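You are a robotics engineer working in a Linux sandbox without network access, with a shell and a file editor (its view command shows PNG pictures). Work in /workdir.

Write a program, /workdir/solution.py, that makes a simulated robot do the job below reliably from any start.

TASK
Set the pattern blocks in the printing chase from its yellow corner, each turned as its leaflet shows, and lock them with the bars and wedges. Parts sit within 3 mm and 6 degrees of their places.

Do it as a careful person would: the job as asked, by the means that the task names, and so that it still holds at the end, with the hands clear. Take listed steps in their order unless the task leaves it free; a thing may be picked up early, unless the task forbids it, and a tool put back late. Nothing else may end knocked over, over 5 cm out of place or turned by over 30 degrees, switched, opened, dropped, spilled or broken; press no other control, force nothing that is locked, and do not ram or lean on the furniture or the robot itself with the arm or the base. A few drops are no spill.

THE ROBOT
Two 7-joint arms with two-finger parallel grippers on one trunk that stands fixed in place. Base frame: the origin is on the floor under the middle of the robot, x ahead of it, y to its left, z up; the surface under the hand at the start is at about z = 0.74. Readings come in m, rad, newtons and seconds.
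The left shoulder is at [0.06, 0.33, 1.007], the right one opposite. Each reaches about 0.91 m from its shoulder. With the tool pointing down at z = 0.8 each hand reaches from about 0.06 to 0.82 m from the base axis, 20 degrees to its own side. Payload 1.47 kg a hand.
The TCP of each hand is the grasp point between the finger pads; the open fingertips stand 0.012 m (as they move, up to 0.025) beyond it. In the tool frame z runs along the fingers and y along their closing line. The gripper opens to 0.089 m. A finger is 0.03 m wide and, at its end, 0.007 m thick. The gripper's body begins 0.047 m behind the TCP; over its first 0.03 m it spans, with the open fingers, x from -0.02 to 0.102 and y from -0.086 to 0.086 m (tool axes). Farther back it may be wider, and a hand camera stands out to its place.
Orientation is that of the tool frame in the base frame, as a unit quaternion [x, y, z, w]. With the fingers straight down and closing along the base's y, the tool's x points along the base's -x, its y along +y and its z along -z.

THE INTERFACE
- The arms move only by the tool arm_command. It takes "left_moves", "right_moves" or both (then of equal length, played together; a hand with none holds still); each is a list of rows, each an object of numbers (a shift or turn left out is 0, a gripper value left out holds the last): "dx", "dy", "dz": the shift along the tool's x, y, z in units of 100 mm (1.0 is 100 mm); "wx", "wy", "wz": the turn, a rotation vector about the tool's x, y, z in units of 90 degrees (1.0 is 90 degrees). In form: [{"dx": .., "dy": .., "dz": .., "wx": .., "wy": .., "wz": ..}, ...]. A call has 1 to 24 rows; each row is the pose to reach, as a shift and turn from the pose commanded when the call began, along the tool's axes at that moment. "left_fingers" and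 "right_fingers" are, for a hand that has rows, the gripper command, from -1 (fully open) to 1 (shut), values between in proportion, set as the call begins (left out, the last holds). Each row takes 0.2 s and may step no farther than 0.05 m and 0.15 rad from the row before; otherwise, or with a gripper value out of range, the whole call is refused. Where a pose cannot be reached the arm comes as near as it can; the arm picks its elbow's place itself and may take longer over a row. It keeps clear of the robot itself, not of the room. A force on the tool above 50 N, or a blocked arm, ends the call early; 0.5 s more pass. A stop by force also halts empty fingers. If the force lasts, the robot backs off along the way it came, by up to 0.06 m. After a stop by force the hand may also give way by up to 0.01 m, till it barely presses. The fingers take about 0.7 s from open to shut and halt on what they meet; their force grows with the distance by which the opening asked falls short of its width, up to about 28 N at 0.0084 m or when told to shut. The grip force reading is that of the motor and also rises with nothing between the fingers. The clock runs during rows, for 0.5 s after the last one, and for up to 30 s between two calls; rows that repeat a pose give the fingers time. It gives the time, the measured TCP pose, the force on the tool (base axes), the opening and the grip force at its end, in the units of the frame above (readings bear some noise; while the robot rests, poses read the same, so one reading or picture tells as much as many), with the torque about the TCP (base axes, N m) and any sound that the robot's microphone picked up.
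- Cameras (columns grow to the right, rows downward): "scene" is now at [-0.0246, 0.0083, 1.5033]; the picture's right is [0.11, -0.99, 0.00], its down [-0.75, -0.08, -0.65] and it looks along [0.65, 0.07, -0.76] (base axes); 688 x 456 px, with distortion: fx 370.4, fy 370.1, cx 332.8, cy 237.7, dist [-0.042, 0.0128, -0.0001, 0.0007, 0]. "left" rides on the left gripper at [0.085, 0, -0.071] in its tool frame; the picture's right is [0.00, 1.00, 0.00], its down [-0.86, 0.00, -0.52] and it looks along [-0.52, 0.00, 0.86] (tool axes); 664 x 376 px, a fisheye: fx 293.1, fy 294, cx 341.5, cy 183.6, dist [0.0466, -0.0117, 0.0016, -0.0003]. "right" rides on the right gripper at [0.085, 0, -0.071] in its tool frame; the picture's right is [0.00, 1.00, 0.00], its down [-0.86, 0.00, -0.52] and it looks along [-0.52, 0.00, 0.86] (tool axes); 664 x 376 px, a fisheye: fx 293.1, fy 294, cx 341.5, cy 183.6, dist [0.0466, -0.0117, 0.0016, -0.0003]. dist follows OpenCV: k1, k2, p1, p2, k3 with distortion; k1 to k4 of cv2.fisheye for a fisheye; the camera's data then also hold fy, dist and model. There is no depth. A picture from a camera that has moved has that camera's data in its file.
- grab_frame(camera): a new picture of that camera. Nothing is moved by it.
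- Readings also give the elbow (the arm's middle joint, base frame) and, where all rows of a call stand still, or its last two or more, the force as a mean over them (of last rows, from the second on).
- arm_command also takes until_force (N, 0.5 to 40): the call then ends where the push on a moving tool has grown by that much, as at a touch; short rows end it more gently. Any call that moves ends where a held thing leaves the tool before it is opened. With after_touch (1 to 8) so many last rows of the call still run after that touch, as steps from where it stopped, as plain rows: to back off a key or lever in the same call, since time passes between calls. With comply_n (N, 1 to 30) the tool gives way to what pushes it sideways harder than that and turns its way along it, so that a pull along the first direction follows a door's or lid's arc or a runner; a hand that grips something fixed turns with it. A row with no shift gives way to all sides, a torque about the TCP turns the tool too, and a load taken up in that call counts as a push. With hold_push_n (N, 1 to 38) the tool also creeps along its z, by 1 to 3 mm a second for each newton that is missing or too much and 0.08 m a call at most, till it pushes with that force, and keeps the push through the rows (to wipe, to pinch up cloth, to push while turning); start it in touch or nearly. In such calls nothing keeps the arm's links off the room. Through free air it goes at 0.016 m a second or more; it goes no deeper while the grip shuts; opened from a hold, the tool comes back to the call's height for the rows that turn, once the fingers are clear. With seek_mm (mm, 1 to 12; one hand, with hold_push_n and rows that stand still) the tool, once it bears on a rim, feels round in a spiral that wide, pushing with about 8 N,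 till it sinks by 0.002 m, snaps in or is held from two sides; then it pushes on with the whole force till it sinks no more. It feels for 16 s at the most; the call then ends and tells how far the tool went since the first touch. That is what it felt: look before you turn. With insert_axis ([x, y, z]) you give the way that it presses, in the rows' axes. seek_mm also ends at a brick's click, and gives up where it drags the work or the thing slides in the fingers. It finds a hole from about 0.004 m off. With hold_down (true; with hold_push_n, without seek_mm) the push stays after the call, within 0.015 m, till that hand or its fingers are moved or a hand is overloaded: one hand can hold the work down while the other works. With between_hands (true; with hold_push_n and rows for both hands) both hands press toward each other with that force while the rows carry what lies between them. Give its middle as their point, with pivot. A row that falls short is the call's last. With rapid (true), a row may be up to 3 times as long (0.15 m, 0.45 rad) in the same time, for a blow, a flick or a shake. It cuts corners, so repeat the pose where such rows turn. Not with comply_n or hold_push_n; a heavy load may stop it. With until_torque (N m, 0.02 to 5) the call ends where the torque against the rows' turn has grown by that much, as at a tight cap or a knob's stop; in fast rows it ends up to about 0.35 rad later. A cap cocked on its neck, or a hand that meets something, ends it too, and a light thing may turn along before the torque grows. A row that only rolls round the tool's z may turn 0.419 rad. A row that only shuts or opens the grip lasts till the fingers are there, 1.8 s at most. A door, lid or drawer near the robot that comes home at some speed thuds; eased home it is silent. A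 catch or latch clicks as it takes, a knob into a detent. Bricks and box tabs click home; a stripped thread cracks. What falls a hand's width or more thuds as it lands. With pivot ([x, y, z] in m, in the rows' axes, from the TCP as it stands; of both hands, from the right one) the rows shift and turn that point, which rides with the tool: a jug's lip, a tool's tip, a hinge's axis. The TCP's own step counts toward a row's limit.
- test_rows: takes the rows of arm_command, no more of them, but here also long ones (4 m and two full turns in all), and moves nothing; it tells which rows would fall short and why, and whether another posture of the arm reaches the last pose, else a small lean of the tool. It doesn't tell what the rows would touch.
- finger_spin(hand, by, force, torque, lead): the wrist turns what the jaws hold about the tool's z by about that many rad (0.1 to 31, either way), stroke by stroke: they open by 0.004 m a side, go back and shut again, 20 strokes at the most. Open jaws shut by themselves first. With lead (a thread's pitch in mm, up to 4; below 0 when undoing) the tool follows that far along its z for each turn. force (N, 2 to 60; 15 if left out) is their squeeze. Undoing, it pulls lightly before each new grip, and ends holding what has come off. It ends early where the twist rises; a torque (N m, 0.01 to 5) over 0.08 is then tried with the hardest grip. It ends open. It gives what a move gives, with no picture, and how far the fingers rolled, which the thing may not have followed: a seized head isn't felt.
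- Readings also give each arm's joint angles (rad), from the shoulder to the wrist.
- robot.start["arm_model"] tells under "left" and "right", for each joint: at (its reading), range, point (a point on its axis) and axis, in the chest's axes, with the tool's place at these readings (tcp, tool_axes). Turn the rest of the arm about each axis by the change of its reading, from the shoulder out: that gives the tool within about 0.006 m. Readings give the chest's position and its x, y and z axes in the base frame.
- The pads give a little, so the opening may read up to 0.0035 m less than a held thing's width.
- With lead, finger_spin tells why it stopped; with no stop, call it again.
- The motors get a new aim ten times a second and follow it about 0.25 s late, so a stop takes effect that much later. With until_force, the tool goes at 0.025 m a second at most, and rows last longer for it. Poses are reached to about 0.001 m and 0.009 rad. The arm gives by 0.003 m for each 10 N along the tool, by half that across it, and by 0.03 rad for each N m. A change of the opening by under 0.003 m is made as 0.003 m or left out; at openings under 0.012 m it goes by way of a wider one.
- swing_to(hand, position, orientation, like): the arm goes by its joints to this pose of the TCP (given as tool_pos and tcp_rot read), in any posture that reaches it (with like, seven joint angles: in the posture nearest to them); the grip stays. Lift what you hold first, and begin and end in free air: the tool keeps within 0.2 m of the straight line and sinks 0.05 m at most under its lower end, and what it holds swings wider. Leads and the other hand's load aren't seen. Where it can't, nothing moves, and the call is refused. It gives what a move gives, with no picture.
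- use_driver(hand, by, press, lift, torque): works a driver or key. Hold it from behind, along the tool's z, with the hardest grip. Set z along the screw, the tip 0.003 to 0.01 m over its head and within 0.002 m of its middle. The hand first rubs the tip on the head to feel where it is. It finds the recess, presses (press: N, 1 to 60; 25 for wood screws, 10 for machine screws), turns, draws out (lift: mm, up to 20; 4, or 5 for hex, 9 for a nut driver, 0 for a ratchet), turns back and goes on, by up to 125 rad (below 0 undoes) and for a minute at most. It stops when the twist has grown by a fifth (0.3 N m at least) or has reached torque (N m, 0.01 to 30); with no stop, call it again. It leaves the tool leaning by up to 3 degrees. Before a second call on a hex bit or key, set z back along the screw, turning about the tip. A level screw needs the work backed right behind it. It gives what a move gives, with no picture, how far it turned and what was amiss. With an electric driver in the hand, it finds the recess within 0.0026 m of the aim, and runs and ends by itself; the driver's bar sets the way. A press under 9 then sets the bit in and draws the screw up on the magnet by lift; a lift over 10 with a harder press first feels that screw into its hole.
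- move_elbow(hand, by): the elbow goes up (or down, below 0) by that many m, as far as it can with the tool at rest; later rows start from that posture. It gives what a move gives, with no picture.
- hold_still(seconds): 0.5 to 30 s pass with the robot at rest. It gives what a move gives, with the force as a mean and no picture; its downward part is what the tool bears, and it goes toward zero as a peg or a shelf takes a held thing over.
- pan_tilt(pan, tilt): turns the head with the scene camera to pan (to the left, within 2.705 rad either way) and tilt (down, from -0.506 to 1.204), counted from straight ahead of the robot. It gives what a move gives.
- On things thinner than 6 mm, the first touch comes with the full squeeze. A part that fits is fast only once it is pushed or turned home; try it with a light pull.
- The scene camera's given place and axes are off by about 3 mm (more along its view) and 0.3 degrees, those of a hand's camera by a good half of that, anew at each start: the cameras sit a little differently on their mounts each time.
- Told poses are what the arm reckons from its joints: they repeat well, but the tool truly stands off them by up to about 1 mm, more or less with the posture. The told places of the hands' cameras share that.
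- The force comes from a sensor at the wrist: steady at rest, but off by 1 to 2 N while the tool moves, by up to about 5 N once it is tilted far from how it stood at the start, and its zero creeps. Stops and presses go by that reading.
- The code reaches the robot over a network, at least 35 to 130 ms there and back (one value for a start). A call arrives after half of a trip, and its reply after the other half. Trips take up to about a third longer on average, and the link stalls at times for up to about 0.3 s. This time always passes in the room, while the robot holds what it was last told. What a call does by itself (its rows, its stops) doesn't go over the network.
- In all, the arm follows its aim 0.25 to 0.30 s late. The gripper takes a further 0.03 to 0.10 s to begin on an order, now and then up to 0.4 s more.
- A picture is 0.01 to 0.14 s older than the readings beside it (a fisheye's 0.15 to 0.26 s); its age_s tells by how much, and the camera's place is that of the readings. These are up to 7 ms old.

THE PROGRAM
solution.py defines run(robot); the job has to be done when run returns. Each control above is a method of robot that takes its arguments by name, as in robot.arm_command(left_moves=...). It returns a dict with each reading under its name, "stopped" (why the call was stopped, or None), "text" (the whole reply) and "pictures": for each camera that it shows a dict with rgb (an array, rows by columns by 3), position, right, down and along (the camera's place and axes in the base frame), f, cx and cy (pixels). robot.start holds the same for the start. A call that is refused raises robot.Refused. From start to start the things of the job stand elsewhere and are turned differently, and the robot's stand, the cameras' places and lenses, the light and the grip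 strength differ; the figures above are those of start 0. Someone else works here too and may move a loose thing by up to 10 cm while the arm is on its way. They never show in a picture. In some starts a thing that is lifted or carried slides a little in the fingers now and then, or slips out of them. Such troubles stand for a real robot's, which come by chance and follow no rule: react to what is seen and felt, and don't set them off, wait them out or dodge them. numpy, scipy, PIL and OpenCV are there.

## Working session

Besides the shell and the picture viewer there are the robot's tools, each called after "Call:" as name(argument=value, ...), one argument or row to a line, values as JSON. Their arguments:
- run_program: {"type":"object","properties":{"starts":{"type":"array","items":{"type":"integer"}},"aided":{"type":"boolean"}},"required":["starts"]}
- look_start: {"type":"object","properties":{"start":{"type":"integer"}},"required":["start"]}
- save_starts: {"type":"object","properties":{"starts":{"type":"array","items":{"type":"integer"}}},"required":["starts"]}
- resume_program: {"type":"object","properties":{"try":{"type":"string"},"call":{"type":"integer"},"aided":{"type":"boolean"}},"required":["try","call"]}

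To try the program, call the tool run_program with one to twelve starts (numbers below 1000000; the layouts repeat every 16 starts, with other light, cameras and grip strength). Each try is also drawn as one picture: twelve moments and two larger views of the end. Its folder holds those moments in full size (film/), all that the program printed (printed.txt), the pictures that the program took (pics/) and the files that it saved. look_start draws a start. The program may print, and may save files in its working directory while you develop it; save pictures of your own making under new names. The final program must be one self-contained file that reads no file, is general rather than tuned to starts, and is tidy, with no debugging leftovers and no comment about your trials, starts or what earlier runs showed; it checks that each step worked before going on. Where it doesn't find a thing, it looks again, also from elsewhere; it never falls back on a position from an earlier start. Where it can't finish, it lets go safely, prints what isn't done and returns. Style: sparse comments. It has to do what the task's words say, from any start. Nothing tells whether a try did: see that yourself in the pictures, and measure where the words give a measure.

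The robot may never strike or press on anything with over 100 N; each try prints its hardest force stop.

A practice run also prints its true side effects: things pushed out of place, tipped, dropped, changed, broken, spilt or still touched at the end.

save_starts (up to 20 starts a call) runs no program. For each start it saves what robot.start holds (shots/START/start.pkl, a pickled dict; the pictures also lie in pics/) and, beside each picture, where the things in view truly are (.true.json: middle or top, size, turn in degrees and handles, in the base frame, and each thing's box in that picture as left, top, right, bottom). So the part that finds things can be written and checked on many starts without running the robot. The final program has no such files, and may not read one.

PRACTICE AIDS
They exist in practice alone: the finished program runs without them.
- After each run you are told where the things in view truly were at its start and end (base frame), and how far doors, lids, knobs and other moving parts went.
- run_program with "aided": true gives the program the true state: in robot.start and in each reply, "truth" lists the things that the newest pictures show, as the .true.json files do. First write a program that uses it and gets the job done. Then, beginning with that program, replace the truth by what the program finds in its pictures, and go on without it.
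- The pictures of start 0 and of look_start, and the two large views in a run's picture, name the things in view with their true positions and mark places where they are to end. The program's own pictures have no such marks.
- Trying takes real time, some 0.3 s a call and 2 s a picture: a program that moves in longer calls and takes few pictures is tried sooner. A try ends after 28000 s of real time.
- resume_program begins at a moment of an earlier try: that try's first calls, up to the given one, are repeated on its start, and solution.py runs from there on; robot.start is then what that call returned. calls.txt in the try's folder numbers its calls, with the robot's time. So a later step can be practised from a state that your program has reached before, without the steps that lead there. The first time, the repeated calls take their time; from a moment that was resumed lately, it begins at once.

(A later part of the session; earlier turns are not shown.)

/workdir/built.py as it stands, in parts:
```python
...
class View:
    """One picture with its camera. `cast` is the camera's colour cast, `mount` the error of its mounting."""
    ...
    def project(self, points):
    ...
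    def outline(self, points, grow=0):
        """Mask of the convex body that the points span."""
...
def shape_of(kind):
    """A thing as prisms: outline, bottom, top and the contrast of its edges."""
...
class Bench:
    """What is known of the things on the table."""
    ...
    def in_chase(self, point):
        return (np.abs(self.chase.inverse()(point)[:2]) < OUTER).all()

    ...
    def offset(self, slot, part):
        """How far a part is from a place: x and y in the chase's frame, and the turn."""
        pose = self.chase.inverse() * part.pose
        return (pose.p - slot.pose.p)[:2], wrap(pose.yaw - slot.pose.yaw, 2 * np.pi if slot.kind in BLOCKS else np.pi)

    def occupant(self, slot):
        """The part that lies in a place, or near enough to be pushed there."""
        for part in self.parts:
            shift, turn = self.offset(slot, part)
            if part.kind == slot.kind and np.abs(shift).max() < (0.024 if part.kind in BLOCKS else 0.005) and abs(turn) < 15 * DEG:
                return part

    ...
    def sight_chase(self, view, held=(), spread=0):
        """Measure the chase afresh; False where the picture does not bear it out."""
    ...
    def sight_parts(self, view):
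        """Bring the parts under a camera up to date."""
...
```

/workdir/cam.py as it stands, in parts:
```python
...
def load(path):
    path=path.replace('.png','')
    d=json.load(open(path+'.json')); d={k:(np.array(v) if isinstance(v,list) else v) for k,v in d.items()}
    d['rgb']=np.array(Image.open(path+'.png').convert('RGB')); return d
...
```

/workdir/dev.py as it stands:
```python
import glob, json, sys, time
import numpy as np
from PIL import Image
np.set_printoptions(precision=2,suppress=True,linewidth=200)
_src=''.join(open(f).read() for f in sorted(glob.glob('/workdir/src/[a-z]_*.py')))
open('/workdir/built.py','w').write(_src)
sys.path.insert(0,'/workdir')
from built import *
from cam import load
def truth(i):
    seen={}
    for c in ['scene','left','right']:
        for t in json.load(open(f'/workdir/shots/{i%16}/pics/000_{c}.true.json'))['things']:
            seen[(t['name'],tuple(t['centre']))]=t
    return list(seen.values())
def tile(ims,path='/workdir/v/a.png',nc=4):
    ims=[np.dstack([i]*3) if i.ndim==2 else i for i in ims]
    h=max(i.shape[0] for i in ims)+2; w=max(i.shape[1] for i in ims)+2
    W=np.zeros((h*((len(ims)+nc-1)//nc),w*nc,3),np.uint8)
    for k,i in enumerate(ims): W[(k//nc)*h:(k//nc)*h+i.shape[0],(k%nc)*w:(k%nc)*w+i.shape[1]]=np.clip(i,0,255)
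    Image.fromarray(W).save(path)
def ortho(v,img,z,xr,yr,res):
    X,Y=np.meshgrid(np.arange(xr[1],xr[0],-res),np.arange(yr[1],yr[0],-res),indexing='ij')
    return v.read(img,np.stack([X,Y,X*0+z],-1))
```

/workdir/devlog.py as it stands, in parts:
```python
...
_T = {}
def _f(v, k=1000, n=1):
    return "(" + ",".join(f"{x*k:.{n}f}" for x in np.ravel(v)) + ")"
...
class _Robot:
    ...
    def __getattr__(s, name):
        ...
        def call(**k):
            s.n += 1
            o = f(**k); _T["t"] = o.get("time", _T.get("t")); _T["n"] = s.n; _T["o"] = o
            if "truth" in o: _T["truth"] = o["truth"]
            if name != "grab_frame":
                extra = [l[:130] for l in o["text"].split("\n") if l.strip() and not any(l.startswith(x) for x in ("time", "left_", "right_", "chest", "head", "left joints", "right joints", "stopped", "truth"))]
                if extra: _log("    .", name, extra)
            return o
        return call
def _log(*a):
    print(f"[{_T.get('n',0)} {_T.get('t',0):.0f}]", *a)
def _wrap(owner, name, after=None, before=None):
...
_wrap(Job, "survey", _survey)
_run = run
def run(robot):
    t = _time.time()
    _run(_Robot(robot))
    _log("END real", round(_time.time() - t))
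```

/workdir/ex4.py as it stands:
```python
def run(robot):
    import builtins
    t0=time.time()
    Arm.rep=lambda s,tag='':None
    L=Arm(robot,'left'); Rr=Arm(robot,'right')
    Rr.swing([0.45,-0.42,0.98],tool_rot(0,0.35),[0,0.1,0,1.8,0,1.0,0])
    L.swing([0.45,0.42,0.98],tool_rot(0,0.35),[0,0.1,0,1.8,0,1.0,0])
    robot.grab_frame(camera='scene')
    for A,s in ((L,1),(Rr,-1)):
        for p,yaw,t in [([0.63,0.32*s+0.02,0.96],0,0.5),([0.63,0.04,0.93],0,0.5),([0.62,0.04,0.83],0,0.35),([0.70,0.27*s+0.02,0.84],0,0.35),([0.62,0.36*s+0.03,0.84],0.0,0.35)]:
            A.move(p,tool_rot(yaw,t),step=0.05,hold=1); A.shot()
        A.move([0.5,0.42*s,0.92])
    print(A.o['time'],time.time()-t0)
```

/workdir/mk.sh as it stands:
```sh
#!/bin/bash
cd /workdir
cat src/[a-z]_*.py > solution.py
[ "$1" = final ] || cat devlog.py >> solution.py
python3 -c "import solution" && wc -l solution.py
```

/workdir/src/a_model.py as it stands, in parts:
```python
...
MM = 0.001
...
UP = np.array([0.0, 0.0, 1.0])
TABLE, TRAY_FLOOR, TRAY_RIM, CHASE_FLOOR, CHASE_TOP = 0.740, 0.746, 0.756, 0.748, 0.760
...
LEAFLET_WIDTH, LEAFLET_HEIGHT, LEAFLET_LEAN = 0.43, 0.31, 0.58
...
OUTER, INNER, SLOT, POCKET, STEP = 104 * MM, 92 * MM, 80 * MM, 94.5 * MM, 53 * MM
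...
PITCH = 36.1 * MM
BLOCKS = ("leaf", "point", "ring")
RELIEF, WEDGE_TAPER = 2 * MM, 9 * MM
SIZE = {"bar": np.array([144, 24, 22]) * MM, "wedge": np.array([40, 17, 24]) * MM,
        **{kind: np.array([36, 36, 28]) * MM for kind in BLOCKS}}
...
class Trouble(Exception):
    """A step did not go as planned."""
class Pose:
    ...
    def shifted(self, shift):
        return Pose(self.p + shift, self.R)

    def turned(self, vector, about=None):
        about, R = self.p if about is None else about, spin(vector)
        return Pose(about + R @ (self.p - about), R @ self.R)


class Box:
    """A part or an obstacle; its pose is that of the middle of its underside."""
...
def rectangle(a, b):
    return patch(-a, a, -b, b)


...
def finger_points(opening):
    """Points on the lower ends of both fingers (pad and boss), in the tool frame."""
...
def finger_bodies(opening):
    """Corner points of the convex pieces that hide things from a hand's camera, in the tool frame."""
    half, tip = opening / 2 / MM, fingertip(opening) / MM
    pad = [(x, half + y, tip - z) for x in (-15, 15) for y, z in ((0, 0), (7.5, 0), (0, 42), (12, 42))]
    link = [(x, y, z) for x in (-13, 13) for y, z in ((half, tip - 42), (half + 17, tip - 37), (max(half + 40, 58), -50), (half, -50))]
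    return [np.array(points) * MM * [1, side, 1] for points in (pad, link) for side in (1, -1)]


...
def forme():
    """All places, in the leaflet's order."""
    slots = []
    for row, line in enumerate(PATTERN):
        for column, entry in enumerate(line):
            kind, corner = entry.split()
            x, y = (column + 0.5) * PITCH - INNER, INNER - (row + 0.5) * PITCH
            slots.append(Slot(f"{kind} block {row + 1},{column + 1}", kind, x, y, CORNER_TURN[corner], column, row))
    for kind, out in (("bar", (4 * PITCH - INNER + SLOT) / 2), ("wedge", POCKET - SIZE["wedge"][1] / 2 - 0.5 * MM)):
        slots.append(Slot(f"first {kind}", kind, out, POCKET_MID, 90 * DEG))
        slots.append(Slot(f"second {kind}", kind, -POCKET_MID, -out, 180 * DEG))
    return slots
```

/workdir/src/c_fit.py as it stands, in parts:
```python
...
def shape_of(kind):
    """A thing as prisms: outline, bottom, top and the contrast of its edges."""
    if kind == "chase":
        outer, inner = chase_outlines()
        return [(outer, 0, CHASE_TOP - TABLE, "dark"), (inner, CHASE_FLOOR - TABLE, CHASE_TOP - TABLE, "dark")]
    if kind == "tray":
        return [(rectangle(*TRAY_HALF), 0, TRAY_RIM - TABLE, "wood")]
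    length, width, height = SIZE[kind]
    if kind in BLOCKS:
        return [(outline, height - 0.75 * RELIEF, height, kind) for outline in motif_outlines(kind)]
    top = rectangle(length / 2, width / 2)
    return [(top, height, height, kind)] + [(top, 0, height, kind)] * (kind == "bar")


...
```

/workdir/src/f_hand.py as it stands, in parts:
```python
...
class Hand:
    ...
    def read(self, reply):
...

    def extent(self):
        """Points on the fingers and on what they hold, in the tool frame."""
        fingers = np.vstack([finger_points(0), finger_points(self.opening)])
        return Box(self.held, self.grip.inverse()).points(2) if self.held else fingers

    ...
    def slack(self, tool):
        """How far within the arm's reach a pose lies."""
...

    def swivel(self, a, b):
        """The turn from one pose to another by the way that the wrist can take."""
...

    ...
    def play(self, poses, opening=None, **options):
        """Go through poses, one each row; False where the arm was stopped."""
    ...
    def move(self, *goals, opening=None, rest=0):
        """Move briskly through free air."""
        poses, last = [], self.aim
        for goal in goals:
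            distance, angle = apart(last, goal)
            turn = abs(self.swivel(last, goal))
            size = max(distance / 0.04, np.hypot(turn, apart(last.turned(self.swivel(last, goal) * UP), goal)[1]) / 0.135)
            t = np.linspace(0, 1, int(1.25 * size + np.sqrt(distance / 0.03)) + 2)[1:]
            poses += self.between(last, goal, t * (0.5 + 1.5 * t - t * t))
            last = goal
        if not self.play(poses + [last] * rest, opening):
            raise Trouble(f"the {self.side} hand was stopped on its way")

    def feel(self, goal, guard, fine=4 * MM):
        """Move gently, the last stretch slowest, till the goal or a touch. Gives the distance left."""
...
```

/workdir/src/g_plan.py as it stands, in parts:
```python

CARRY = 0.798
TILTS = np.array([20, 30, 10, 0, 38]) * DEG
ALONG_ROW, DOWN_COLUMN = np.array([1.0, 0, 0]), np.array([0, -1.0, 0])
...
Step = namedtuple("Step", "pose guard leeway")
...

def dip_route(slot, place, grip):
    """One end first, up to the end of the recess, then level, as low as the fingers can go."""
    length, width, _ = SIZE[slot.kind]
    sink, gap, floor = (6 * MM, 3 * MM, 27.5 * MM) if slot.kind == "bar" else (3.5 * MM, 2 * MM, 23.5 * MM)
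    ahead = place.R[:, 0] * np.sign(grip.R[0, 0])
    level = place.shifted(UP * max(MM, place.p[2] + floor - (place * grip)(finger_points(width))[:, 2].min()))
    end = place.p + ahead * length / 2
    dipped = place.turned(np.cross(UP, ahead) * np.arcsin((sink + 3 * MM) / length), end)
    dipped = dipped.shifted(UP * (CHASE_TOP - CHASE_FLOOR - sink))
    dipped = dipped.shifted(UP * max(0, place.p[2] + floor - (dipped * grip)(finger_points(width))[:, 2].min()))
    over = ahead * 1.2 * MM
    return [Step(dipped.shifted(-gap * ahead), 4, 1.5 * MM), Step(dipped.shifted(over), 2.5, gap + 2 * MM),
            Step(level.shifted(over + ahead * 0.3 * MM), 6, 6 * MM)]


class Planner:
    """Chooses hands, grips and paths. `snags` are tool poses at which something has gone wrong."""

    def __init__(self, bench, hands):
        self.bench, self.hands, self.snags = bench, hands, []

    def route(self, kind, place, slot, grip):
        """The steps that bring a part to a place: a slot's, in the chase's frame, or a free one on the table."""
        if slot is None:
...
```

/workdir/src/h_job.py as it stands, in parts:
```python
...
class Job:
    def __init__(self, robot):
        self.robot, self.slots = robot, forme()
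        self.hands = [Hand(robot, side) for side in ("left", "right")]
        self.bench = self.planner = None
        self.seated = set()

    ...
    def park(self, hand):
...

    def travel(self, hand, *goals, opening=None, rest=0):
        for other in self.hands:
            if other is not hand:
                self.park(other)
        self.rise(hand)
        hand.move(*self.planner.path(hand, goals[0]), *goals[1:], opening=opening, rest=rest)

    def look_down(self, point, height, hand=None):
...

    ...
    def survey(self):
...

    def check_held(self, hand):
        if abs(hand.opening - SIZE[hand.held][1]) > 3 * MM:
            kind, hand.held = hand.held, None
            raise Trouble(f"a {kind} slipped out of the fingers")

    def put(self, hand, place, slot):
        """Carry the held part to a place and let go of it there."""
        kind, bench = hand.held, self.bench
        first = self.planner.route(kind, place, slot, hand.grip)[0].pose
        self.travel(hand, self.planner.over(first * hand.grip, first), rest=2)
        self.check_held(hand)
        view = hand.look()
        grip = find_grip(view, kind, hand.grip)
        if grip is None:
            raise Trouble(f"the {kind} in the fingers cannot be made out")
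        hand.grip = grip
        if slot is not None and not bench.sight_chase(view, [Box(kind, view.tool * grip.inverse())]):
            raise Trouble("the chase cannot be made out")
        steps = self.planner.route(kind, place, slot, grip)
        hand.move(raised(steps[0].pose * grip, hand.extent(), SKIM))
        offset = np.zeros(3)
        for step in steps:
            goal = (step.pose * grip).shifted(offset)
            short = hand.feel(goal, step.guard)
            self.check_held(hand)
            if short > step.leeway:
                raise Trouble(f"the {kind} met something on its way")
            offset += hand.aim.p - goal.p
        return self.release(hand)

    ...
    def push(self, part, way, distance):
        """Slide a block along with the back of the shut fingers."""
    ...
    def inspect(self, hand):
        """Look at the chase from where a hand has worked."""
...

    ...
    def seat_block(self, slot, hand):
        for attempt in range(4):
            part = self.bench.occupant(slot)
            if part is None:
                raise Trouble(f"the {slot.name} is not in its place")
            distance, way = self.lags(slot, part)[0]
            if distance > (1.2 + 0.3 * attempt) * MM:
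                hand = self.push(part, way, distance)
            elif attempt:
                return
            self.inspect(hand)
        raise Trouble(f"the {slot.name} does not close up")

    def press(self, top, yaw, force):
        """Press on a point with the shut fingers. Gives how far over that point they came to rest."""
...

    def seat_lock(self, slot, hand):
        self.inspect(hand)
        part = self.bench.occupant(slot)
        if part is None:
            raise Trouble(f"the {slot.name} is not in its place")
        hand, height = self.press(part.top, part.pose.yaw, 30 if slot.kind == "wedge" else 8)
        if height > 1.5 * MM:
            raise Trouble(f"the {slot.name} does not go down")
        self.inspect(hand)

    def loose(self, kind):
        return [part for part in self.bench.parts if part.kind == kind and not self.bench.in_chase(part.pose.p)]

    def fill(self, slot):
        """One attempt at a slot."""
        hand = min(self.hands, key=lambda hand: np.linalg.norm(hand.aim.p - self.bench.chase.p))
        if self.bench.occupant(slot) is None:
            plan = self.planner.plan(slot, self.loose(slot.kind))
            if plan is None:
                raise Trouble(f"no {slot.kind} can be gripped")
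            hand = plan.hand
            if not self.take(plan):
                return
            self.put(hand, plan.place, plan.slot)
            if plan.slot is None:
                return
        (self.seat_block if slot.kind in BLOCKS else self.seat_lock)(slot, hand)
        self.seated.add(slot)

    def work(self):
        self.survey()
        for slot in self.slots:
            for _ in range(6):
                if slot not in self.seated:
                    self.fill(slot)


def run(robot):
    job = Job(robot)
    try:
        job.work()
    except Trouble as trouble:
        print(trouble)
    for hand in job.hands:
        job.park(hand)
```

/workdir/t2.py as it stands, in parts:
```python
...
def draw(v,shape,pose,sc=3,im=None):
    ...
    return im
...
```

```bash
cd /workdir && python3 - <<'E'
def sub(p,a,b,n=1):
    p='/workdir/'+p; s=open(p).read(); assert a in s,(p,a); open(p,'w').write(s.replace(a,b,n))
sub('src/a_model.py','RELIEF, WEDGE_TAPER = 2 * MM, 9 * MM','RELIEF, WEDGE_TAPER, BEVEL = 2 * MM, 9 * MM, 0.3 * MM')
sub('src/a_model.py','np.array([144, 24, 22])','np.array([143.2, 24, 22])')
sub('src/c_fit.py','''    top = rectangle(length / 2, width / 2)
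    return [(top, height''','''    top = rectangle(length / 2 - BEVEL, width / 2 - BEVEL)
    return [(top, height''')
sub('src/f_hand.py','''        if not self.play(poses + [last] * rest, opening):
            raise Trouble(f"the {self.side} hand was stopped on its way")
''','''        if not self.play(poses + [last] * rest, opening):
            raise Trouble(f"the {self.side} hand was stopped on its way")
        self.aim = self.pose
''')
sub('src/f_hand.py','''    def extent(self):''','''    def holds(self):
        """Whether the part that was picked up is still between the fingers."""
        if self.held and abs(self.opening - SIZE[self.held][1]) > 3 * MM:
            self.held = None
        return self.held is not None

    def extent(self):''')
s=open('/workdir/src/g_plan.py').read()
a=s.index('def dip_route'); b=s.index('class Planner')
s=s[:a]+'''def outward(slot):
    """The way from the blocks to a bar's or wedge's place."""
    return ALONG_ROW if slot.pose.p[0] > 0 else DOWN_COLUMN


def dip_route(slot, place, grip):
    """Sideways up to the neighbour, one end down into the recess, along to its end, then level."""
    length, width, _ = SIZE[slot.kind]
    sink, gap, floor, ease = np.array((6, 3.5, 27.5, 1.2) if slot.kind == "bar" else (3.5, 2.5, 23.5, 0.3)) * MM
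    ahead, out, wall = place.R[:, 0] * np.sign(grip.R[0, 0]), outward(slot), CHASE_TOP - CHASE_FLOOR

    def lowest(pose, least):
        return pose.shifted(UP * max(least, place.p[2] + floor - (pose * grip)(finger_points(width))[:, 2].min()))

    tipped = place.turned(np.cross(UP, ahead) * np.arcsin((sink + 3 * MM) / length), place.p + ahead * length / 2)
    high, dipped = (lowest(tipped, z).shifted(-gap * ahead) for z in (wall + 2 * MM, wall - sink))
    side, end = (ease - TOUCH) * out, (gap + TOUCH) * ahead
    return [Step(high.shifted(3.5 * MM * out), 4, 1.5 * MM), Step(high.shifted(-TOUCH * out), 2.5, TOUCH + 3 * MM),
            Step(dipped.shifted(side), 5, 1.5 * MM), Step(dipped.shifted(side + end), 2.5, gap + TOUCH),
            Step(lowest(place, MM).shifted(side + (TOUCH + 0.3 * MM) * ahead), 6, 6 * MM)]


'''+s[b:]
s=s.replace('CARRY = 0.798\n','CARRY, TOUCH = 0.798, 3 * MM\n')
open('/workdir/src/g_plan.py','w').write(s)
sub('src/a_model.py','''    for kind, out in (("bar", (4 * PITCH - INNER + SLOT) / 2), ("wedge", POCKET - SIZE["wedge"][1] / 2 - 0.5 * MM)):''','''    for kind, out in (("bar", 4 * PITCH - INNER + 12 * MM), ("wedge", POCKET - 9 * MM)):''')

s=open('/workdir/src/h_job.py').read()
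a=s.index('    def check_held'); b=s.index('    def put(')
s=s[:a]+'''    def check_held(self, hand):
        kind = hand.held
        if not hand.holds():
            raise Trouble(f"a {kind} slipped out of the fingers")

'''+s[b:]
s=s.replace('''        if grip is None:
            raise Trouble(f"the {kind} in the fingers cannot be made out")
        hand.grip = grip
''','''        if grip is None and slot is not None:
            raise Trouble(f"the {kind} in the fingers cannot be made out")
        grip = hand.grip = grip or hand.grip
''')
s=s.replace('''        for other in self.hands:
            if other is not hand:
                self.park(other)
''','''        for other in self.hands:
            if other is not hand:
                self.park(other)
        self.active = hand
''')
s=s.replace('self.bench = self.planner = None','self.bench = self.planner = self.active = None')
s=s.replace('(1.2 + 0.3 * attempt) * MM','(1.6 + 0.3 * attempt) * MM')
a=s.index('    def seat_lock'); b=s.index('    def loose(')
s=s[:a]+'''    def seat_lock(self, slot, hand):
        self.inspect(hand)
        part = self.bench.occupant(slot)
        if part is None:
            raise Trouble(f"the {slot.name} is not in its place")
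        hand, height = self.press(part.top, part.pose.yaw, 30 if slot.kind == "wedge" else 0)
        if height > 2 * MM:
            raise Trouble(f"the {slot.name} does not go down")
        if slot.kind == "bar":
            lag = self.bench.offset(slot, part)[0] @ outward(slot)[:2]
            hand = self.push(part, -self.bench.chase.R @ outward(slot), max(lag, 0) + MM)
        self.inspect(hand)

    def set_down(self, hand):
        spots = self.planner.spots(hand.held)
        self.put(hand, max(spots, key=lambda spot: min(hand.slack(spot * hand.grip), 0.03) - 0.01 * abs(hand.swivel(hand.aim, spot * hand.grip))), None)

    def recover(self):
        """Empty the hand, and look again at the place of the trouble."""
        hand = self.active
        place = hand.aim.p
        hand.play([hand.aim] * 2)
        if hand.holds():
            self.set_down(hand)
        for height, shift in ((0.90, [-0.03, 0, 0]), (0.90, [0.04, 0, 0])):
            view = self.look_down(place + shift, height, hand)
            if self.bench.in_chase(place):
                self.bench.sight_chase(view)
            self.bench.sight_parts(view)

'''+s[b:]
a=s.index('    def work('); b=s.index('def run(')
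s=s[:a]+'''    def work(self):
        self.survey()
        for slot in self.slots:
            for _ in range(6):
                if slot not in self.seated:
                    try:
                        self.fill(slot)
                    except Trouble:
                        self.recover()
            if slot not in self.seated:
                raise Trouble(f"the {slot.name} could not be set")


'''+s[b:]
open('/workdir/src/h_job.py','w').write(s)

sub('devlog.py','''                if extra: _log("    .", name, extra)''','''                if extra: _log("    .", name, extra)
                if o["stopped"] and not k.get("until_force"): _log("    STOPPED", o["stopped"][:200])''')
sub('devlog.py','''_run = run
''','''_STATES = []
def _P(p): return None if p is None else (p.p, p.R)
def _look(v, h):
    b = _T["job"].bench
    _STATES.append(dict(n=_T["n"], side=h.side, cast=h.cast, pose=_P(v.pose), tool=_P(v.tool), opening=h.opening, held=h.held, grip=_P(h.grip), position=v.picture["position"],
        chase=_P(b.chase), trays=[_P(t) for t in b.trays], leaflet=_P(b.leaflet.pose), table=b.table, parts=[(p.kind, _P(p.pose)) for p in b.parts], truth=_T.get("truth")))
_wrap(Hand, "look", _look)
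_wrap(Job, "work", None, lambda job: _T.update(job=job))
_wrap(Job, "recover", None, lambda job: _log("RECOVER at", _f(job.active.aim.p), job.active.held))
_run = run
''')
sub('devlog.py','''    _run(_Robot(robot))
''','''    try:
        _run(_Robot(robot))
        robot.grab_frame(camera="scene")
    finally:
        import pickle
        pickle.dump(_STATES, open("states.pkl", "wb"))
''')
sub('devlog.py','''    _log("END real", round(_time.time() - t))''','''    _log("END real", round(_time.time() - t))
    import builtins
    open("log.txt", "w").write("\\n".join(_LINES))
    print("\\n".join(l[:160] for l in _LINES if any(k in l for k in ("!!", "STOPPED", "END", "DETOUR")))[-900:])''')
sub('devlog.py','''def _log(*a):
    print(f"[{_T.get('n',0)} {_T.get('t',0):.0f}]", *a)''','''_LINES = []
def _log(*a):
    _LINES.append(" ".join([f"[{_T.get('n',0)} {_T.get('t',0):.0f}]", *map(str, a)]))
    open("log.txt", "a").write(_LINES[-1] + "\\n")''')
sub('devlog.py','''    import builtins
    open("log.txt", "w").write("\\n".join(_LINES))
''','')
E
cat >> dev.py <<'E'
import pickle
def looks(run):
    """{call: (view, bench, state)} loader for a run folder"""
    S=pickle.load(open(f'/workdir/runs/{run}/states.pkl','rb')); files=sorted(f for f in glob.glob(f'/workdir/runs/{run}/pics/*.png') if '/000_' not in f and 'scene' not in f)
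    files.sort(key=lambda f:int(f.split('/')[-1].split('_')[0]))
    return {s['n']:(s,f) for s,f in zip(S,files[-len(S):])}
def restore(entry):
    s,f=entry; v=View(load(f),s['cast']); v.pose=Pose(*s['pose']); v.tool=Pose(*s['tool'])
    assert np.allclose(v.picture['position'],s['position'],atol=1e-3)
    for b in finger_bodies(s['opening']): v.seen[v.outline(v.tool(b),1)]=0
    B=Bench.__new__(Bench); B.chase=Pose(*s['chase']); B.trays=[Pose(*t) for t in s['trays']]; B.table=s['table']
    B.leaflet=Box('leaflet',Pose(*s['leaflet']),(LEAFLET_HEIGHT,LEAFLET_WIDTH,.02)); B.parts=[Box(k,Pose(*p)) for k,p in s['parts']]
    return v,B,s
E
./mk.sh
```

```text
1460 solution.py
```

Call:
run_program(
  starts=[0,1,2,3,4,5],
  aided=true,
)

```text
start 0: the program ran to its end; ended at 955 s after 533 calls; force stops 0; side effects: none; picture: runs/008_start0/film.png
truly, at the start (base frame, m): printing chase middle [0.614, 0.005, 0.75], turned -179.0 degrees; leaf block middle [0.652, 0.2, 0.76], turned -176.0 degrees; point block middle [0.652, -0.246, 0.76], turned -89.0 degrees; point block middle [0.579, -0.246, 0.76], turned 3.0 degrees; leaf block middle [0.652, 0.266, 0.76], turned -175.0 degrees; point block middle [0.652, -0.18, 0.76], turned 176.0 degrees; ring block middle [0.567, 0.334, 0.76], turned 34.0 degrees; ring block middle [0.579, 0.266, 0.76], turned 95.0 degrees; point block middle [0.579, -0.312, 0.76], turned -176.0 degrees; point block middle [0.725, 0.2, 0.76], turned -92.0 degrees; ring block middle [0.725, -0.18, 0.76], turned -90.0 degrees; ring block middle [0.652, -0.312, 0.76], turned 178.0 degrees; point block middle [0.743, 0.35, 0.76], turned 106.0 degrees; leaf block middle [0.623, 0.437, 0.754], turned 93.0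 degrees; point block middle [0.579, 0.2, 0.76], turned 86.0 degrees; point block middle [0.73, -0.262, 0.76], turned 16.0 degrees
truly, at the end (base frame, m): printing chase middle [0.614, 0.005, 0.75], turned -179.0 degrees; leaf block middle [0.582, -0.07, 0.762], turned -179.0 degrees; point block middle [0.615, 0.039, 0.762], turned 1.0 degrees; point block middle [0.618, -0.069, 0.762], turned -89.0 degrees; leaf block middle [0.579, 0.038, 0.762], turned 91.0 degrees; point block middle [0.654, -0.069, 0.762], turned -179.0 degrees; ring block middle [0.652, 0.003, 0.762], turned 1.0 degrees; ring block middle [0.616, 0.003, 0.762], turned 91.0 degrees; point block middle [0.58, 0.002, 0.762], turned -179.0 degrees; point block middle [0.688, 0.004, 0.762], turned -89.0 degrees; ring block middle [0.653, -0.033, 0.762], turned -89.0 degrees; ring block middle [0.617, -0.033, 0.762], turned -179.0 degrees; point block middle [0.581, -0.034, 0.762], turned 91.0 degrees; leaf block middle [0.687, 0.04, 0.762], turned 1.0 degrees; point block middle [0.689, -0.032, 0.762], turned 1.0 degrees; point block middle [0.651, 0.039, 0.762], turned 91.0 degrees
the second wedge could not be set
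[74 142] !! Trouble in take the fingers missed a leaf
[423 760] !! Trouble in put the chase cannot be made out
[444 800] !! Trouble in put the chase cannot be made out
[463 833] !! Trouble in put the chase cannot be made out
[482 866] !! Trouble in put the chase cannot be made out
[501 898] !! Trouble in put the chase cannot be made out
[520 931] !! Trouble in put the chase cannot be made out
[531 949] !! Trouble in work the second wedge could not be set
[532 955] END real 1969

start 1: the program ran to its end; ended at 654 s after 351 calls; force stops 0; side effects: none; picture: runs/008_start1/film.png
truly, at the start (base frame, m): printing chase middle [0.604, 0.065, 0.75], turned 166.0 degrees; leaf block middle [0.652, 0.25, 0.76], turned -176.0 degrees; point block middle [0.646, -0.182, 0.76], turned 3.0 degrees; point block middle [0.579, -0.196, 0.76], turned 3.0 degrees; leaf block middle [0.652, 0.316, 0.76], turned -175.0 degrees; point block middle [0.652, -0.13, 0.76], turned 176.0 degrees; ring block middle [0.652, 0.382, 0.76], turned 176.0 degrees; ring block middle [0.579, 0.316, 0.76], turned 95.0 degrees; point block middle [0.579, -0.262, 0.76], turned -176.0 degrees; point block middle [0.725, 0.25, 0.76], turned -92.0 degrees; ring block middle [0.725, -0.13, 0.76], turned -90.0 degrees; ring block middle [0.652, -0.262, 0.76], turned 178.0 degrees; point block middle [0.725, 0.316, 0.76], turned 91.0 degrees; leaf block middle [0.591, 0.487, 0.754], turned 71.0 degrees; point block middle [0.579, 0.25, 0.76], turned 86.0 degrees; point block middle [0.742, -0.212, 0.76], turned 111.0 degrees
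truly, at the end (base frame, m): printing chase middle [0.604, 0.065, 0.75], turned 166.0 degrees; leaf block middle [0.551, 0.002, 0.762], turned 167.0 degrees; point block middle [0.675, 0.045, 0.762], turned -104.0 degrees; point block middle [0.666, 0.01, 0.762], turned -14.0 degrees; leaf block middle [0.652, 0.316, 0.76], turned -175.0 degrees; point block middle [0.622, -0.016, 0.762], turned 166.0 degrees; ring block middle [0.596, 0.028, 0.762], turned 166.0 degrees; ring block middle [0.64, 0.054, 0.762], turned -14.0 degrees; point block middle [0.557, -0.194, 0.76], turned -177.0 degrees; point block middle [0.587, -0.007, 0.762], turned -104.0 degrees; ring block middle [0.631, 0.019, 0.762], turned -104.0 degrees; ring block middle [0.429, 0.02, 0.754], turned 90.0 degrees; point block middle [0.725, 0.316, 0.76], turned 91.0 degrees; leaf block middle [0.591, 0.487, 0.754], turned 71.0 degrees; point block middle [0.561, 0.037, 0.762], turned 77.0 degrees; point block middle [0.742, -0.212, 0.76], turned 111.0 degrees
the ring block 3,3 could not be set
[43 88] !! Trouble in put the point met something on its way
[247 469] !! Trouble in move the right hand could not reach
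[265 502] !! Trouble in move the right hand could not reach
[283 533] !! Trouble in move the right hand could not reach
[301 565] !! Trouble in move the right hand could not reach
[319 597] !! Trouble in move the right hand could not reach
[337 630] !! Trouble in move the right hand could not reach
[348 647] !! Trouble in work the ring block 3,3 could not be set
[350 654] END real 1364

start 2: the program ran to its end; ended at 1012 s after 538 calls; force stops 0; side effects: none; picture: runs/008_start2/film.png
truly, at the start (base frame, m): printing chase middle [0.66, 0.051, 0.75], turned -178.0 degrees; leaf block middle [0.652, 0.25, 0.76], turned -176.0 degrees; point block middle [0.652, -0.196, 0.76], turned -89.0 degrees; point block middle [0.579, -0.196, 0.76], turned 3.0 degrees; leaf block middle [0.652, 0.316, 0.76], turned -175.0 degrees; point block middle [0.652, -0.13, 0.76], turned 176.0 degrees; ring block middle [0.675, 0.375, 0.76], turned -152.0 degrees; ring block middle [0.579, 0.316, 0.76], turned 95.0 degrees; point block middle [0.579, -0.262, 0.76], turned -176.0 degrees; point block middle [0.725, 0.25, 0.76], turned -92.0 degrees; ring block middle [0.725, -0.13, 0.76], turned -90.0 degrees; ring block middle [0.652, -0.262, 0.76], turned 178.0 degrees; point block middle [0.738, 0.334, 0.76], turned -105.0 degrees; leaf block middle [0.691, 0.486, 0.754], turned 104.0 degrees; point block middle [0.579, 0.25, 0.76], turned 86.0 degrees; point block middle [0.748, -0.215, 0.76], turned -178.0 degrees
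truly, at the end (base frame, m): printing chase middle [0.66, 0.051, 0.75], turned -178.0 degrees; leaf block middle [0.625, 0.084, 0.762], turned 92.0 degrees; point block middle [0.664, -0.023, 0.762], turned -88.0 degrees; point block middle [0.735, 0.014, 0.762], turned 2.0 degrees; leaf block middle [0.628, -0.024, 0.762], turned -178.0 degrees; point block middle [0.7, -0.023, 0.762], turned -178.0 degrees; ring block middle [0.662, 0.048, 0.762], turned 92.0 degrees; ring block middle [0.698, 0.049, 0.762], turned 2.0 degrees; point block middle [0.626, 0.048, 0.762], turned -178.0 degrees; point block middle [0.734, 0.05, 0.762], turned -88.0 degrees; ring block middle [0.699, 0.013, 0.762], turned -88.0 degrees; ring block middle [0.663, 0.013, 0.762], turned -178.0 degrees; point block middle [0.697, 0.085, 0.762], turned 92.0 degrees; leaf block middle [0.733, 0.086, 0.762], turned 2.0 degrees; point block middle [0.627, 0.012, 0.762], turned 92.0 degrees; point block middle [0.661, 0.084, 0.762], turned 2.0 degrees
the second wedge could not be set
[430 808] !! Trouble in put the chase cannot be made out
[449 843] !! Trouble in put the chase cannot be made out
[468 878] !! Trouble in put the chase cannot be made out
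[487 915] !! Trouble in put the chase cannot be made out
[506 950] !! Trouble in put the chase cannot be made out
[525 986] !! Trouble in put the chase cannot be made out
[536 1006] !! Trouble in work the second wedge could not be set
[537 1012] END real 2109

start 3: the program ran to its end; ended at 1105 s after 594 calls; force stops 0; side effects: none; picture: runs/008_start3/film.png
truly, at the start (base frame, m): printing chase middle [0.705, 0.021, 0.75], turned -92.0 degrees; leaf block middle [0.702, 0.2, 0.76], turned -176.0 degrees; point block middle [0.702, -0.246, 0.76], turned -89.0 degrees; point block middle [0.629, -0.246, 0.76], turned 3.0 degrees; leaf block middle [0.656, 0.436, 0.754], turned -174.0 degrees; point block middle [0.702, -0.18, 0.76], turned 176.0 degrees; ring block middle [0.754, 0.332, 0.76], turned -169.0 degrees; ring block middle [0.629, 0.266, 0.76], turned 95.0 degrees; point block middle [0.629, -0.312, 0.76], turned -176.0 degrees; point block middle [0.775, 0.2, 0.76], turned -92.0 degrees; ring block middle [0.775, -0.18, 0.76], turned -90.0 degrees; ring block middle [0.702, -0.312, 0.76], turned 178.0 degrees; point block middle [0.775, 0.266, 0.76], turned 91.0 degrees; leaf block middle [0.629, 0.332, 0.76], turned -2.0 degrees; point block middle [0.629, 0.2, 0.76], turned 86.0 degrees; point block middle [0.775, -0.246, 0.76], turned 87.0 degrees
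truly, at the end (base frame, m): printing chase middle [0.705, 0.021, 0.75], turned -92.0 degrees; leaf block middle [0.67, -0.012, 0.762], turned 178.0 degrees; point block middle [0.709, 0.095, 0.762], turned -2.0 degrees; point block middle [0.779, 0.02, 0.762], turned -2.0 degrees; leaf block middle [0.673, 0.096, 0.762], turned 88.0 degrees; point block middle [0.742, -0.014, 0.762], turned 178.0 degrees; ring block middle [0.708, 0.059, 0.762], turned 88.0 degrees; ring block middle [0.744, 0.057, 0.762], turned -2.0 degrees; point block middle [0.706, -0.013, 0.762], turned -92.0 degrees; point block middle [0.78, 0.056, 0.762], turned -92.0 degrees; ring block middle [0.743, 0.022, 0.762], turned -92.0 degrees; ring block middle [0.707, 0.023, 0.762], turned 178.0 degrees; point block middle [0.671, 0.024, 0.762], turned 88.0 degrees; leaf block middle [0.781, 0.092, 0.762], turned -2.0 degrees; point block middle [0.745, 0.093, 0.762], turned 88.0 degrees; point block middle [0.672, 0.06, 0.762], turned 178.0 degrees
the second wedge could not be set
[70 132] !! Trouble in fill the point block 1,2 does not close up
[402 741] !! Trouble in put the chase cannot be made out
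[477 881] !! Trouble in put the wedge met something on its way
[497 918] !! Trouble in put the chase cannot be made out
[518 958] !! Trouble in put the wedge met something on its way
[538 995] !! Trouble in put the chase cannot be made out
[557 1032] !! Trouble in put the chase cannot be made out
[580 1076] !! Trouble in put the wedge met something on its way
[592 1098] !! Trouble in work the second wedge could not be set
[593 1105] END real 2244

start 4: the program ran to its end; ended at 1119 s after 622 calls; force stops 0; side effects: none; picture: runs/008_start4/film.png
truly, at the start (base frame, m): printing chase middle [0.603, -0.038, 0.75], turned 167.0 degrees; leaf block middle [0.652, 0.15, 0.76], turned -176.0 degrees; point block middle [0.645, -0.316, 0.76], turned -92.0 degrees; point block middle [0.572, -0.312, 0.76], turned 0.0 degrees; leaf block middle [0.652, 0.216, 0.76], turned -175.0 degrees; point block middle [0.648, -0.25, 0.76], turned 173.0 degrees; ring block middle [0.652, 0.282, 0.76], turned 176.0 degrees; ring block middle [0.579, 0.216, 0.76], turned 95.0 degrees; point block middle [0.569, -0.378, 0.76], turned -179.0 degrees; point block middle [0.725, 0.15, 0.76], turned -92.0 degrees; ring block middle [0.721, -0.254, 0.76], turned -93.0 degrees; ring block middle [0.641, -0.382, 0.76], turned 175.0 degrees; point block middle [0.725, 0.216, 0.76], turned 91.0 degrees; leaf block middle [0.579, 0.282, 0.76], turned -2.0 degrees; point block middle [0.579, 0.15, 0.76], turned 86.0 degrees; point block middle [0.717, -0.32, 0.76], turned 84.0 degrees
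truly, at the end (base frame, m): printing chase middle [0.603, -0.038, 0.75], turned 167.0 degrees; leaf block middle [0.578, 0.003, 0.762], turned 77.0 degrees; point block middle [0.589, -0.11, 0.762], turned -103.0 degrees; point block middle [0.667, -0.091, 0.762], turned -13.0 degrees; leaf block middle [0.553, -0.102, 0.762], turned 167.0 degrees; point block middle [0.624, -0.118, 0.762], turned 167.0 degrees; ring block middle [0.597, -0.075, 0.762], turned 167.0 degrees; ring block middle [0.64, -0.048, 0.762], turned -13.0 degrees; point block middle [0.613, -0.005, 0.762], turned -13.0 degrees; point block middle [0.675, -0.056, 0.762], turned -103.0 degrees; ring block middle [0.632, -0.083, 0.762], turned -103.0 degrees; ring block middle [0.605, -0.04, 0.762], turned 77.0 degrees; point block middle [0.648, -0.013, 0.762], turned 77.0 degrees; leaf block middle [0.683, -0.021, 0.762], turned -13.0 degrees; point block middle [0.562, -0.067, 0.762], turned 77.0 degrees; point block middle [0.57, -0.032, 0.762], turned 167.0 degrees
the second wedge could not be set
y
[136 255]     STOPPED stopped in row 3 (right hand): the held thing left the tool; the commanded pose is now the measured one
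[136 255] !! Trouble in move the right hand was stopped on its way
[293 531]     STOPPED stopped in row 7 (left hand): the held thing left the tool; the commanded pose is now the measured one
[293 531] !! Trouble in move the left hand was stopped on its way
[445 802] !! Trouble in put the chase cannot be made out
[496 899] !! Trouble in put the wedge met something on its way
[522 947] !! Trouble in put the wedge met something on its way
[542 980] !! Trouble in put the chase cannot be made out
[561 1014] !! Trouble in put the chase cannot be made out
[584 1054] !! Trouble in put the wedge met something on its way
[608 1094] !! Trouble in put the wedge met something on its way
[620 1113] !! Trouble in work the second wedge could not be set
[621 1119] END real 2208

start 5: the program ran to its end; ended at 931 s after 499 calls; force stops 0; side effects: none; picture: runs/008_start5/film.png
truly, at the start (base frame, m): printing chase middle [0.622, 0.056, 0.75], turned -89.0 degrees; leaf block middle [0.65, 0.49, 0.754], turned -149.0 degrees; point block middle [0.718, -0.268, 0.76], turned -177.0 degrees; point block middle [0.626, -0.187, 0.76], turned 136.0 degrees; leaf block middle [0.643, 0.271, 0.76], turned 45.0 degrees; point block middle [0.652, -0.13, 0.76], turned 176.0 degrees; ring block middle [0.646, 0.386, 0.76], turned 177.0 degrees; ring block middle [0.575, 0.318, 0.76], turned 96.0 degrees; point block middle [0.566, -0.228, 0.76], turned 7.0 degrees; point block middle [0.721, 0.255, 0.76], turned -91.0 degrees; ring block middle [0.725, -0.13, 0.76], turned -90.0 degrees; ring block middle [0.652, -0.262, 0.76], turned 178.0 degrees; point block middle [0.72, 0.321, 0.76], turned 93.0 degrees; leaf block middle [0.573, 0.384, 0.76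], turned -1.0 degrees; point block middle [0.576, 0.252, 0.76], turned 87.0 degrees; point block middle [0.725, -0.196, 0.76], turned 87.0 degrees
truly, at the end (base frame, m): printing chase middle [0.622, 0.056, 0.75], turned -89.0 degrees; leaf block middle [0.589, 0.022, 0.762], turned -179.0 degrees; point block middle [0.588, 0.094, 0.762], turned -179.0 degrees; point block middle [0.625, 0.023, 0.762], turned -89.0 degrees; leaf block middle [0.587, 0.13, 0.762], turned 91.0 degrees; point block middle [0.661, 0.023, 0.762], turned -179.0 degrees; ring block middle [0.624, 0.095, 0.762], turned 91.0 degrees; ring block middle [0.66, 0.095, 0.762], turned 1.0 degrees; point block middle [0.588, 0.058, 0.762], turned 91.0 degrees; point block middle [0.696, 0.096, 0.762], turned -89.0 degrees; ring block middle [0.66, 0.059, 0.762], turned -89.0 degrees; ring block middle [0.624, 0.059, 0.762], turned -179.0 degrees; point block middle [0.659, 0.131, 0.762], turned 91.0 degrees; leaf block middle [0.695, 0.132, 0.762], turned 1.0 degrees; point block middle [0.696, 0.06, 0.762], turned 1.0 degrees; point block middle [0.623, 0.131, 0.762], turned 1.0 degrees
the second wedge could not be set
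[432 781] !! Trouble in fill the second wedge does not go down
[444 808] !! Trouble in fill the second wedge does not go down
[456 835] !! Trouble in fill the second wedge does not go down
[468 861] !! Trouble in fill the second wedge does not go down
[480 888] !! Trouble in fill the second wedge does not go down
[492 915] !! Trouble in fill the second wedge does not go down
[497 924] !! Trouble in work the second wedge could not be set
[498 931] END real 2026
```

```bash
cd /workdir; ls runs/008_start0 | tr '\n' ' '; sed -n '/PLAN first bar/,/RECOVER/p' runs/008_start0/log.txt | grep -v "parts\|forme" | cut -c1-125 | sed 's/   */ /g'
```

```text
calls.txt film film.png log.txt pics printed.txt solution.py states.pkl [331 599] PLAN first bar right direct score 3.61 of 2 (632.0,-362.5,746.0)y-0.0 head -0 tilt 10 cpu 0.1
[334 609] same (0.4,-0.7,0.0) 0.1
[336 612] feel r g4 short 0.0 err (0.1,-0.6,0.2) F (0.6,-0.1,-0.1) op 32.5 
[337 613] fingers 0 -> 24.1 F (0.4,0.0,0.1)
[340 619] grip bar shift (-0.5,-0.2,-0.3) turn (-0.0,0.5,0.0) fit (0.90,0.74) cpu 0.0
[340 619] chase True (614.3,4.8,739.2)y-178.6 moved (1.3,-0.4,-0.0) fit (0.87,0.31)
[342 622] feel r g4 short 0.0 err (-0.4,-0.6,-0.5) F (0.0,-0.2,-0.5) op 24.1 
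[343 624] feel r g2.5 short 3.3 err (-3.0,-0.5,-1.2) F (-0.9,0.1,-0.3) op 24.1 STOP
[344 626] feel r g5 short 0.0 err (0.4,-0.1,0.6) F (0.0,0.0,-0.3) op 24.1 
[345 627] feel r g2.5 short 2.8 err (0.3,2.6,0.8) F (0.0,0.5,0.0) op 24.1 STOP
[346 629] feel r g6 short 0.0 err (0.1,0.2,0.2) F (-0.7,0.6,-0.4) op 24.1 
[347 630] fingers 29 -> 28.8 F (-0.1,-0.3,-0.1)
[350 632] chase True (614.1,4.7,738.8)y-178.6 moved (-0.2,-0.1,-0.4) fit (0.84,0.52)
[352 638] feel r g4 short 4.6 err (1.0,0.6,4.5) F (0.0,0.1,0.5) op 0.0 STOP
[353 639] press height 0.5
[353 639] push 2.6 (1.0,0.0,0.0)
[355 642] feel r g4 short 0.0 err (-0.0,-0.6,0.2) F (0.2,0.1,0.0) op 0.0 
[356 644] feel r g3 short 1.7 err (-1.6,-0.5,-0.4) F (-0.5,0.2,-0.4) op 0.0 STOP
[359 647] chase True (614.3,4.7,739.2)y-178.6 moved (0.2,0.0,0.4) fit (0.71,0.50)
[359 647] PLAN second bar left direct score 3.77 of 1 (631.4,382.3,746.0)y-0.0 head -0 tilt 10 cpu 0.1
[362 656] same (0.7,1.6,0.0) -0.0
[364 659] feel l g4 short 0.0 err (0.0,0.7,0.7) F (0.6,0.6,0.4) op 33.3 
[365 660] fingers 0 -> 24.1 F (0.3,0.6,2.8)
[368 665] grip bar shift (-0.9,0.0,0.1) turn (0.0,1.4,-0.0) fit (0.72,0.74) cpu 0.5
[368 665] chase True (613.6,6.1,739.1)y-178.5 moved (-0.8,1.4,-0.2) fit (0.56,0.29)
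[370 669] feel l g4 short 0.0 err (-0.4,-0.3,0.5) F (0.3,-0.2,0.2) op 24.1 
[371 671] feel l g2.5 short 1.7 err (-0.5,1.6,-0.5) F (0.5,1.5,-0.1) op 24.1 STOP
[372 672] feel l g5 short 0.0 err (0.2,0.0,0.6) F (0.4,0.4,-0.2) op 24.1 
[373 674] feel l g2.5 short 2.0 err (-1.8,-1.0,-0.2) F (-0.3,0.3,-0.3) op 24.1 STOP
[374 675] feel l g6 short 0.0 err (-0.1,0.5,1.0) F (-1.2,0.5,0.1) op 24.1 
[375 676] fingers 29 -> 28.8 F (0.4,0.4,0.1)
[378 679] chase False (613.6,6.1,739.1)y-178.5 moved (0.0,0.0,0.0) fit (0.35,0.49)
[378 679] chase False (613.6,6.1,739.1)y-178.5 moved (0.0,0.0,0.0) fit (0.35,0.49)
[380 686] feel l g4 short 3.6 err (0.5,-0.0,3.5) F (0.5,-0.3,0.8) op 0.0 STOP
[381 686] press height -0.5
[381 686] push 1.0 (0.0,-1.0,0.0)
[383 690] feel l g4 short 0.0 err (0.0,0.4,0.5) F (0.7,0.2,0.0) op 0.0 
[384 691] feel l g3 short 0.0 err (-0.7,1.4,0.2) F (0.1,1.9,0.3) op 0.0 
[387 694] chase False (613.6,6.1,739.1)y-178.5 moved (0.0,0.0,0.0) fit (0.21,0.48)
[387 694] chase False (613.6,6.1,739.1)y-178.5 moved (0.0,0.0,0.0) fit (0.21,0.48)
[387 694] PLAN first wedge left direct score 3.47 of 2 (717.7,437.1,740.0)y5.3 head 5 tilt 10 cpu 0.1
[389 700] same (0.7,0.4,0.0) -0.1
[391 704] feel l g4 short 0.0 err (0.2,0.3,-0.6) F (0.2,0.5,0.2) op 25.5 
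[392 705] fingers 0 -> 16.8 F (0.3,0.4,0.1)
[396 712] grip wedge shift (-0.3,0.0,1.8) turn (-0.0,2.2,0.0) fit (1.00,0.30) cpu 0.0
[396 712] chase True (613.1,5.5,738.5)y-178.6 moved (-0.5,-0.6,-0.6) fit (0.87,0.34)
[398 715] feel l g4 short 0.0 err (-0.7,0.3,0.1) F (0.4,0.0,-1.1) op 16.8 
[399 717] feel l g2.5 short 0.0 err (-0.8,-0.4,0.0) F (-0.3,0.0,-1.0) op 16.8 
[400 718] feel l g5 short 0.0 err (-0.7,0.3,0.4) F (-0.6,0.4,-0.7) op 16.8 
[401 720] feel l g2.5 short 2.7 err (-0.9,2.6,0.2) F (-0.9,0.8,-0.9) op 16.8 STOP
[402 722] feel l g6 short 0.0 err (-0.0,0.0,0.3) F (-1.7,1.9,0.2) op 16.8 
[403 724] fingers 22 -> 22.4 F (0.2,0.2,0.2)
[406 726] chase True (612.9,5.2,738.6)y-178.6 moved (-0.2,-0.3,0.1) fit (0.83,0.45)
[408 733] feel l g4 short 4.3 err (0.2,0.2,4.2) F (0.6,0.1,0.5) op 0.0 STOP
[409 736] feel l g30 short 25.0 err (-0.5,-0.2,25.0) F (0.7,0.4,0.8) op 0.0 STOP
[411 738] press height 0.5
[413 740] chase True (613.3,5.1,739.0)y-178.5 moved (0.4,-0.1,0.5) fit (0.82,0.42)
[413 740] PLAN second wedge right direct score 3.17 of 1 (757.1,-356.9,746.0)y128.3 head -52 tilt 20 cpu 0.1
[416 749] same (0.9,-0.9,0.0) -0.2
[418 753] feel r g4 short 0.0 err (-0.1,-0.4,-0.5) F (0.5,0.2,0.7) op 25.5 
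[419 754] fingers 0 -> 16.8 F (0.5,0.1,0.9)
[423 760] grip wedge shift (-0.4,-0.0,-0.2) turn (0.0,0.4,0.0) fit (1.00,0.30) cpu 0.0
[423 760] chase False (613.3,5.1,739.0)y-178.5 moved (0.0,0.0,0.0) fit (0.40,0.30)
[423 760] chase False (613.3,5.1,739.0)y-178.5 moved (0.0,0.0,0.0) fit (0.40,0.30)
[423 760] !! Trouble in put the chase cannot be made out
[423 760] RECOVER at (631.5,95.2,842.0) wedge
```

```bash
cd /workdir && cat > t16.py <<'E'
from dev import *
from t2 import draw
run=sys.argv[1]; L=looks(run); ims=[]
for n in map(int,sys.argv[2:]):
    v,B,s=restore(L[n]); im=draw(v,shape_of('chase'),B.chase,2)
    c=(v.project(B.chase.p)*2).astype(int); x0=np.clip(c[0]-320,0,1328-640); y0=np.clip(c[1]-320,0,752-640)
    ims.append(im[y0:y0+640,x0:x0+640])
tile(ims,nc=2)
E
python3 t16.py 008_start0 387 396 413 423
```

```text
(no output)
```

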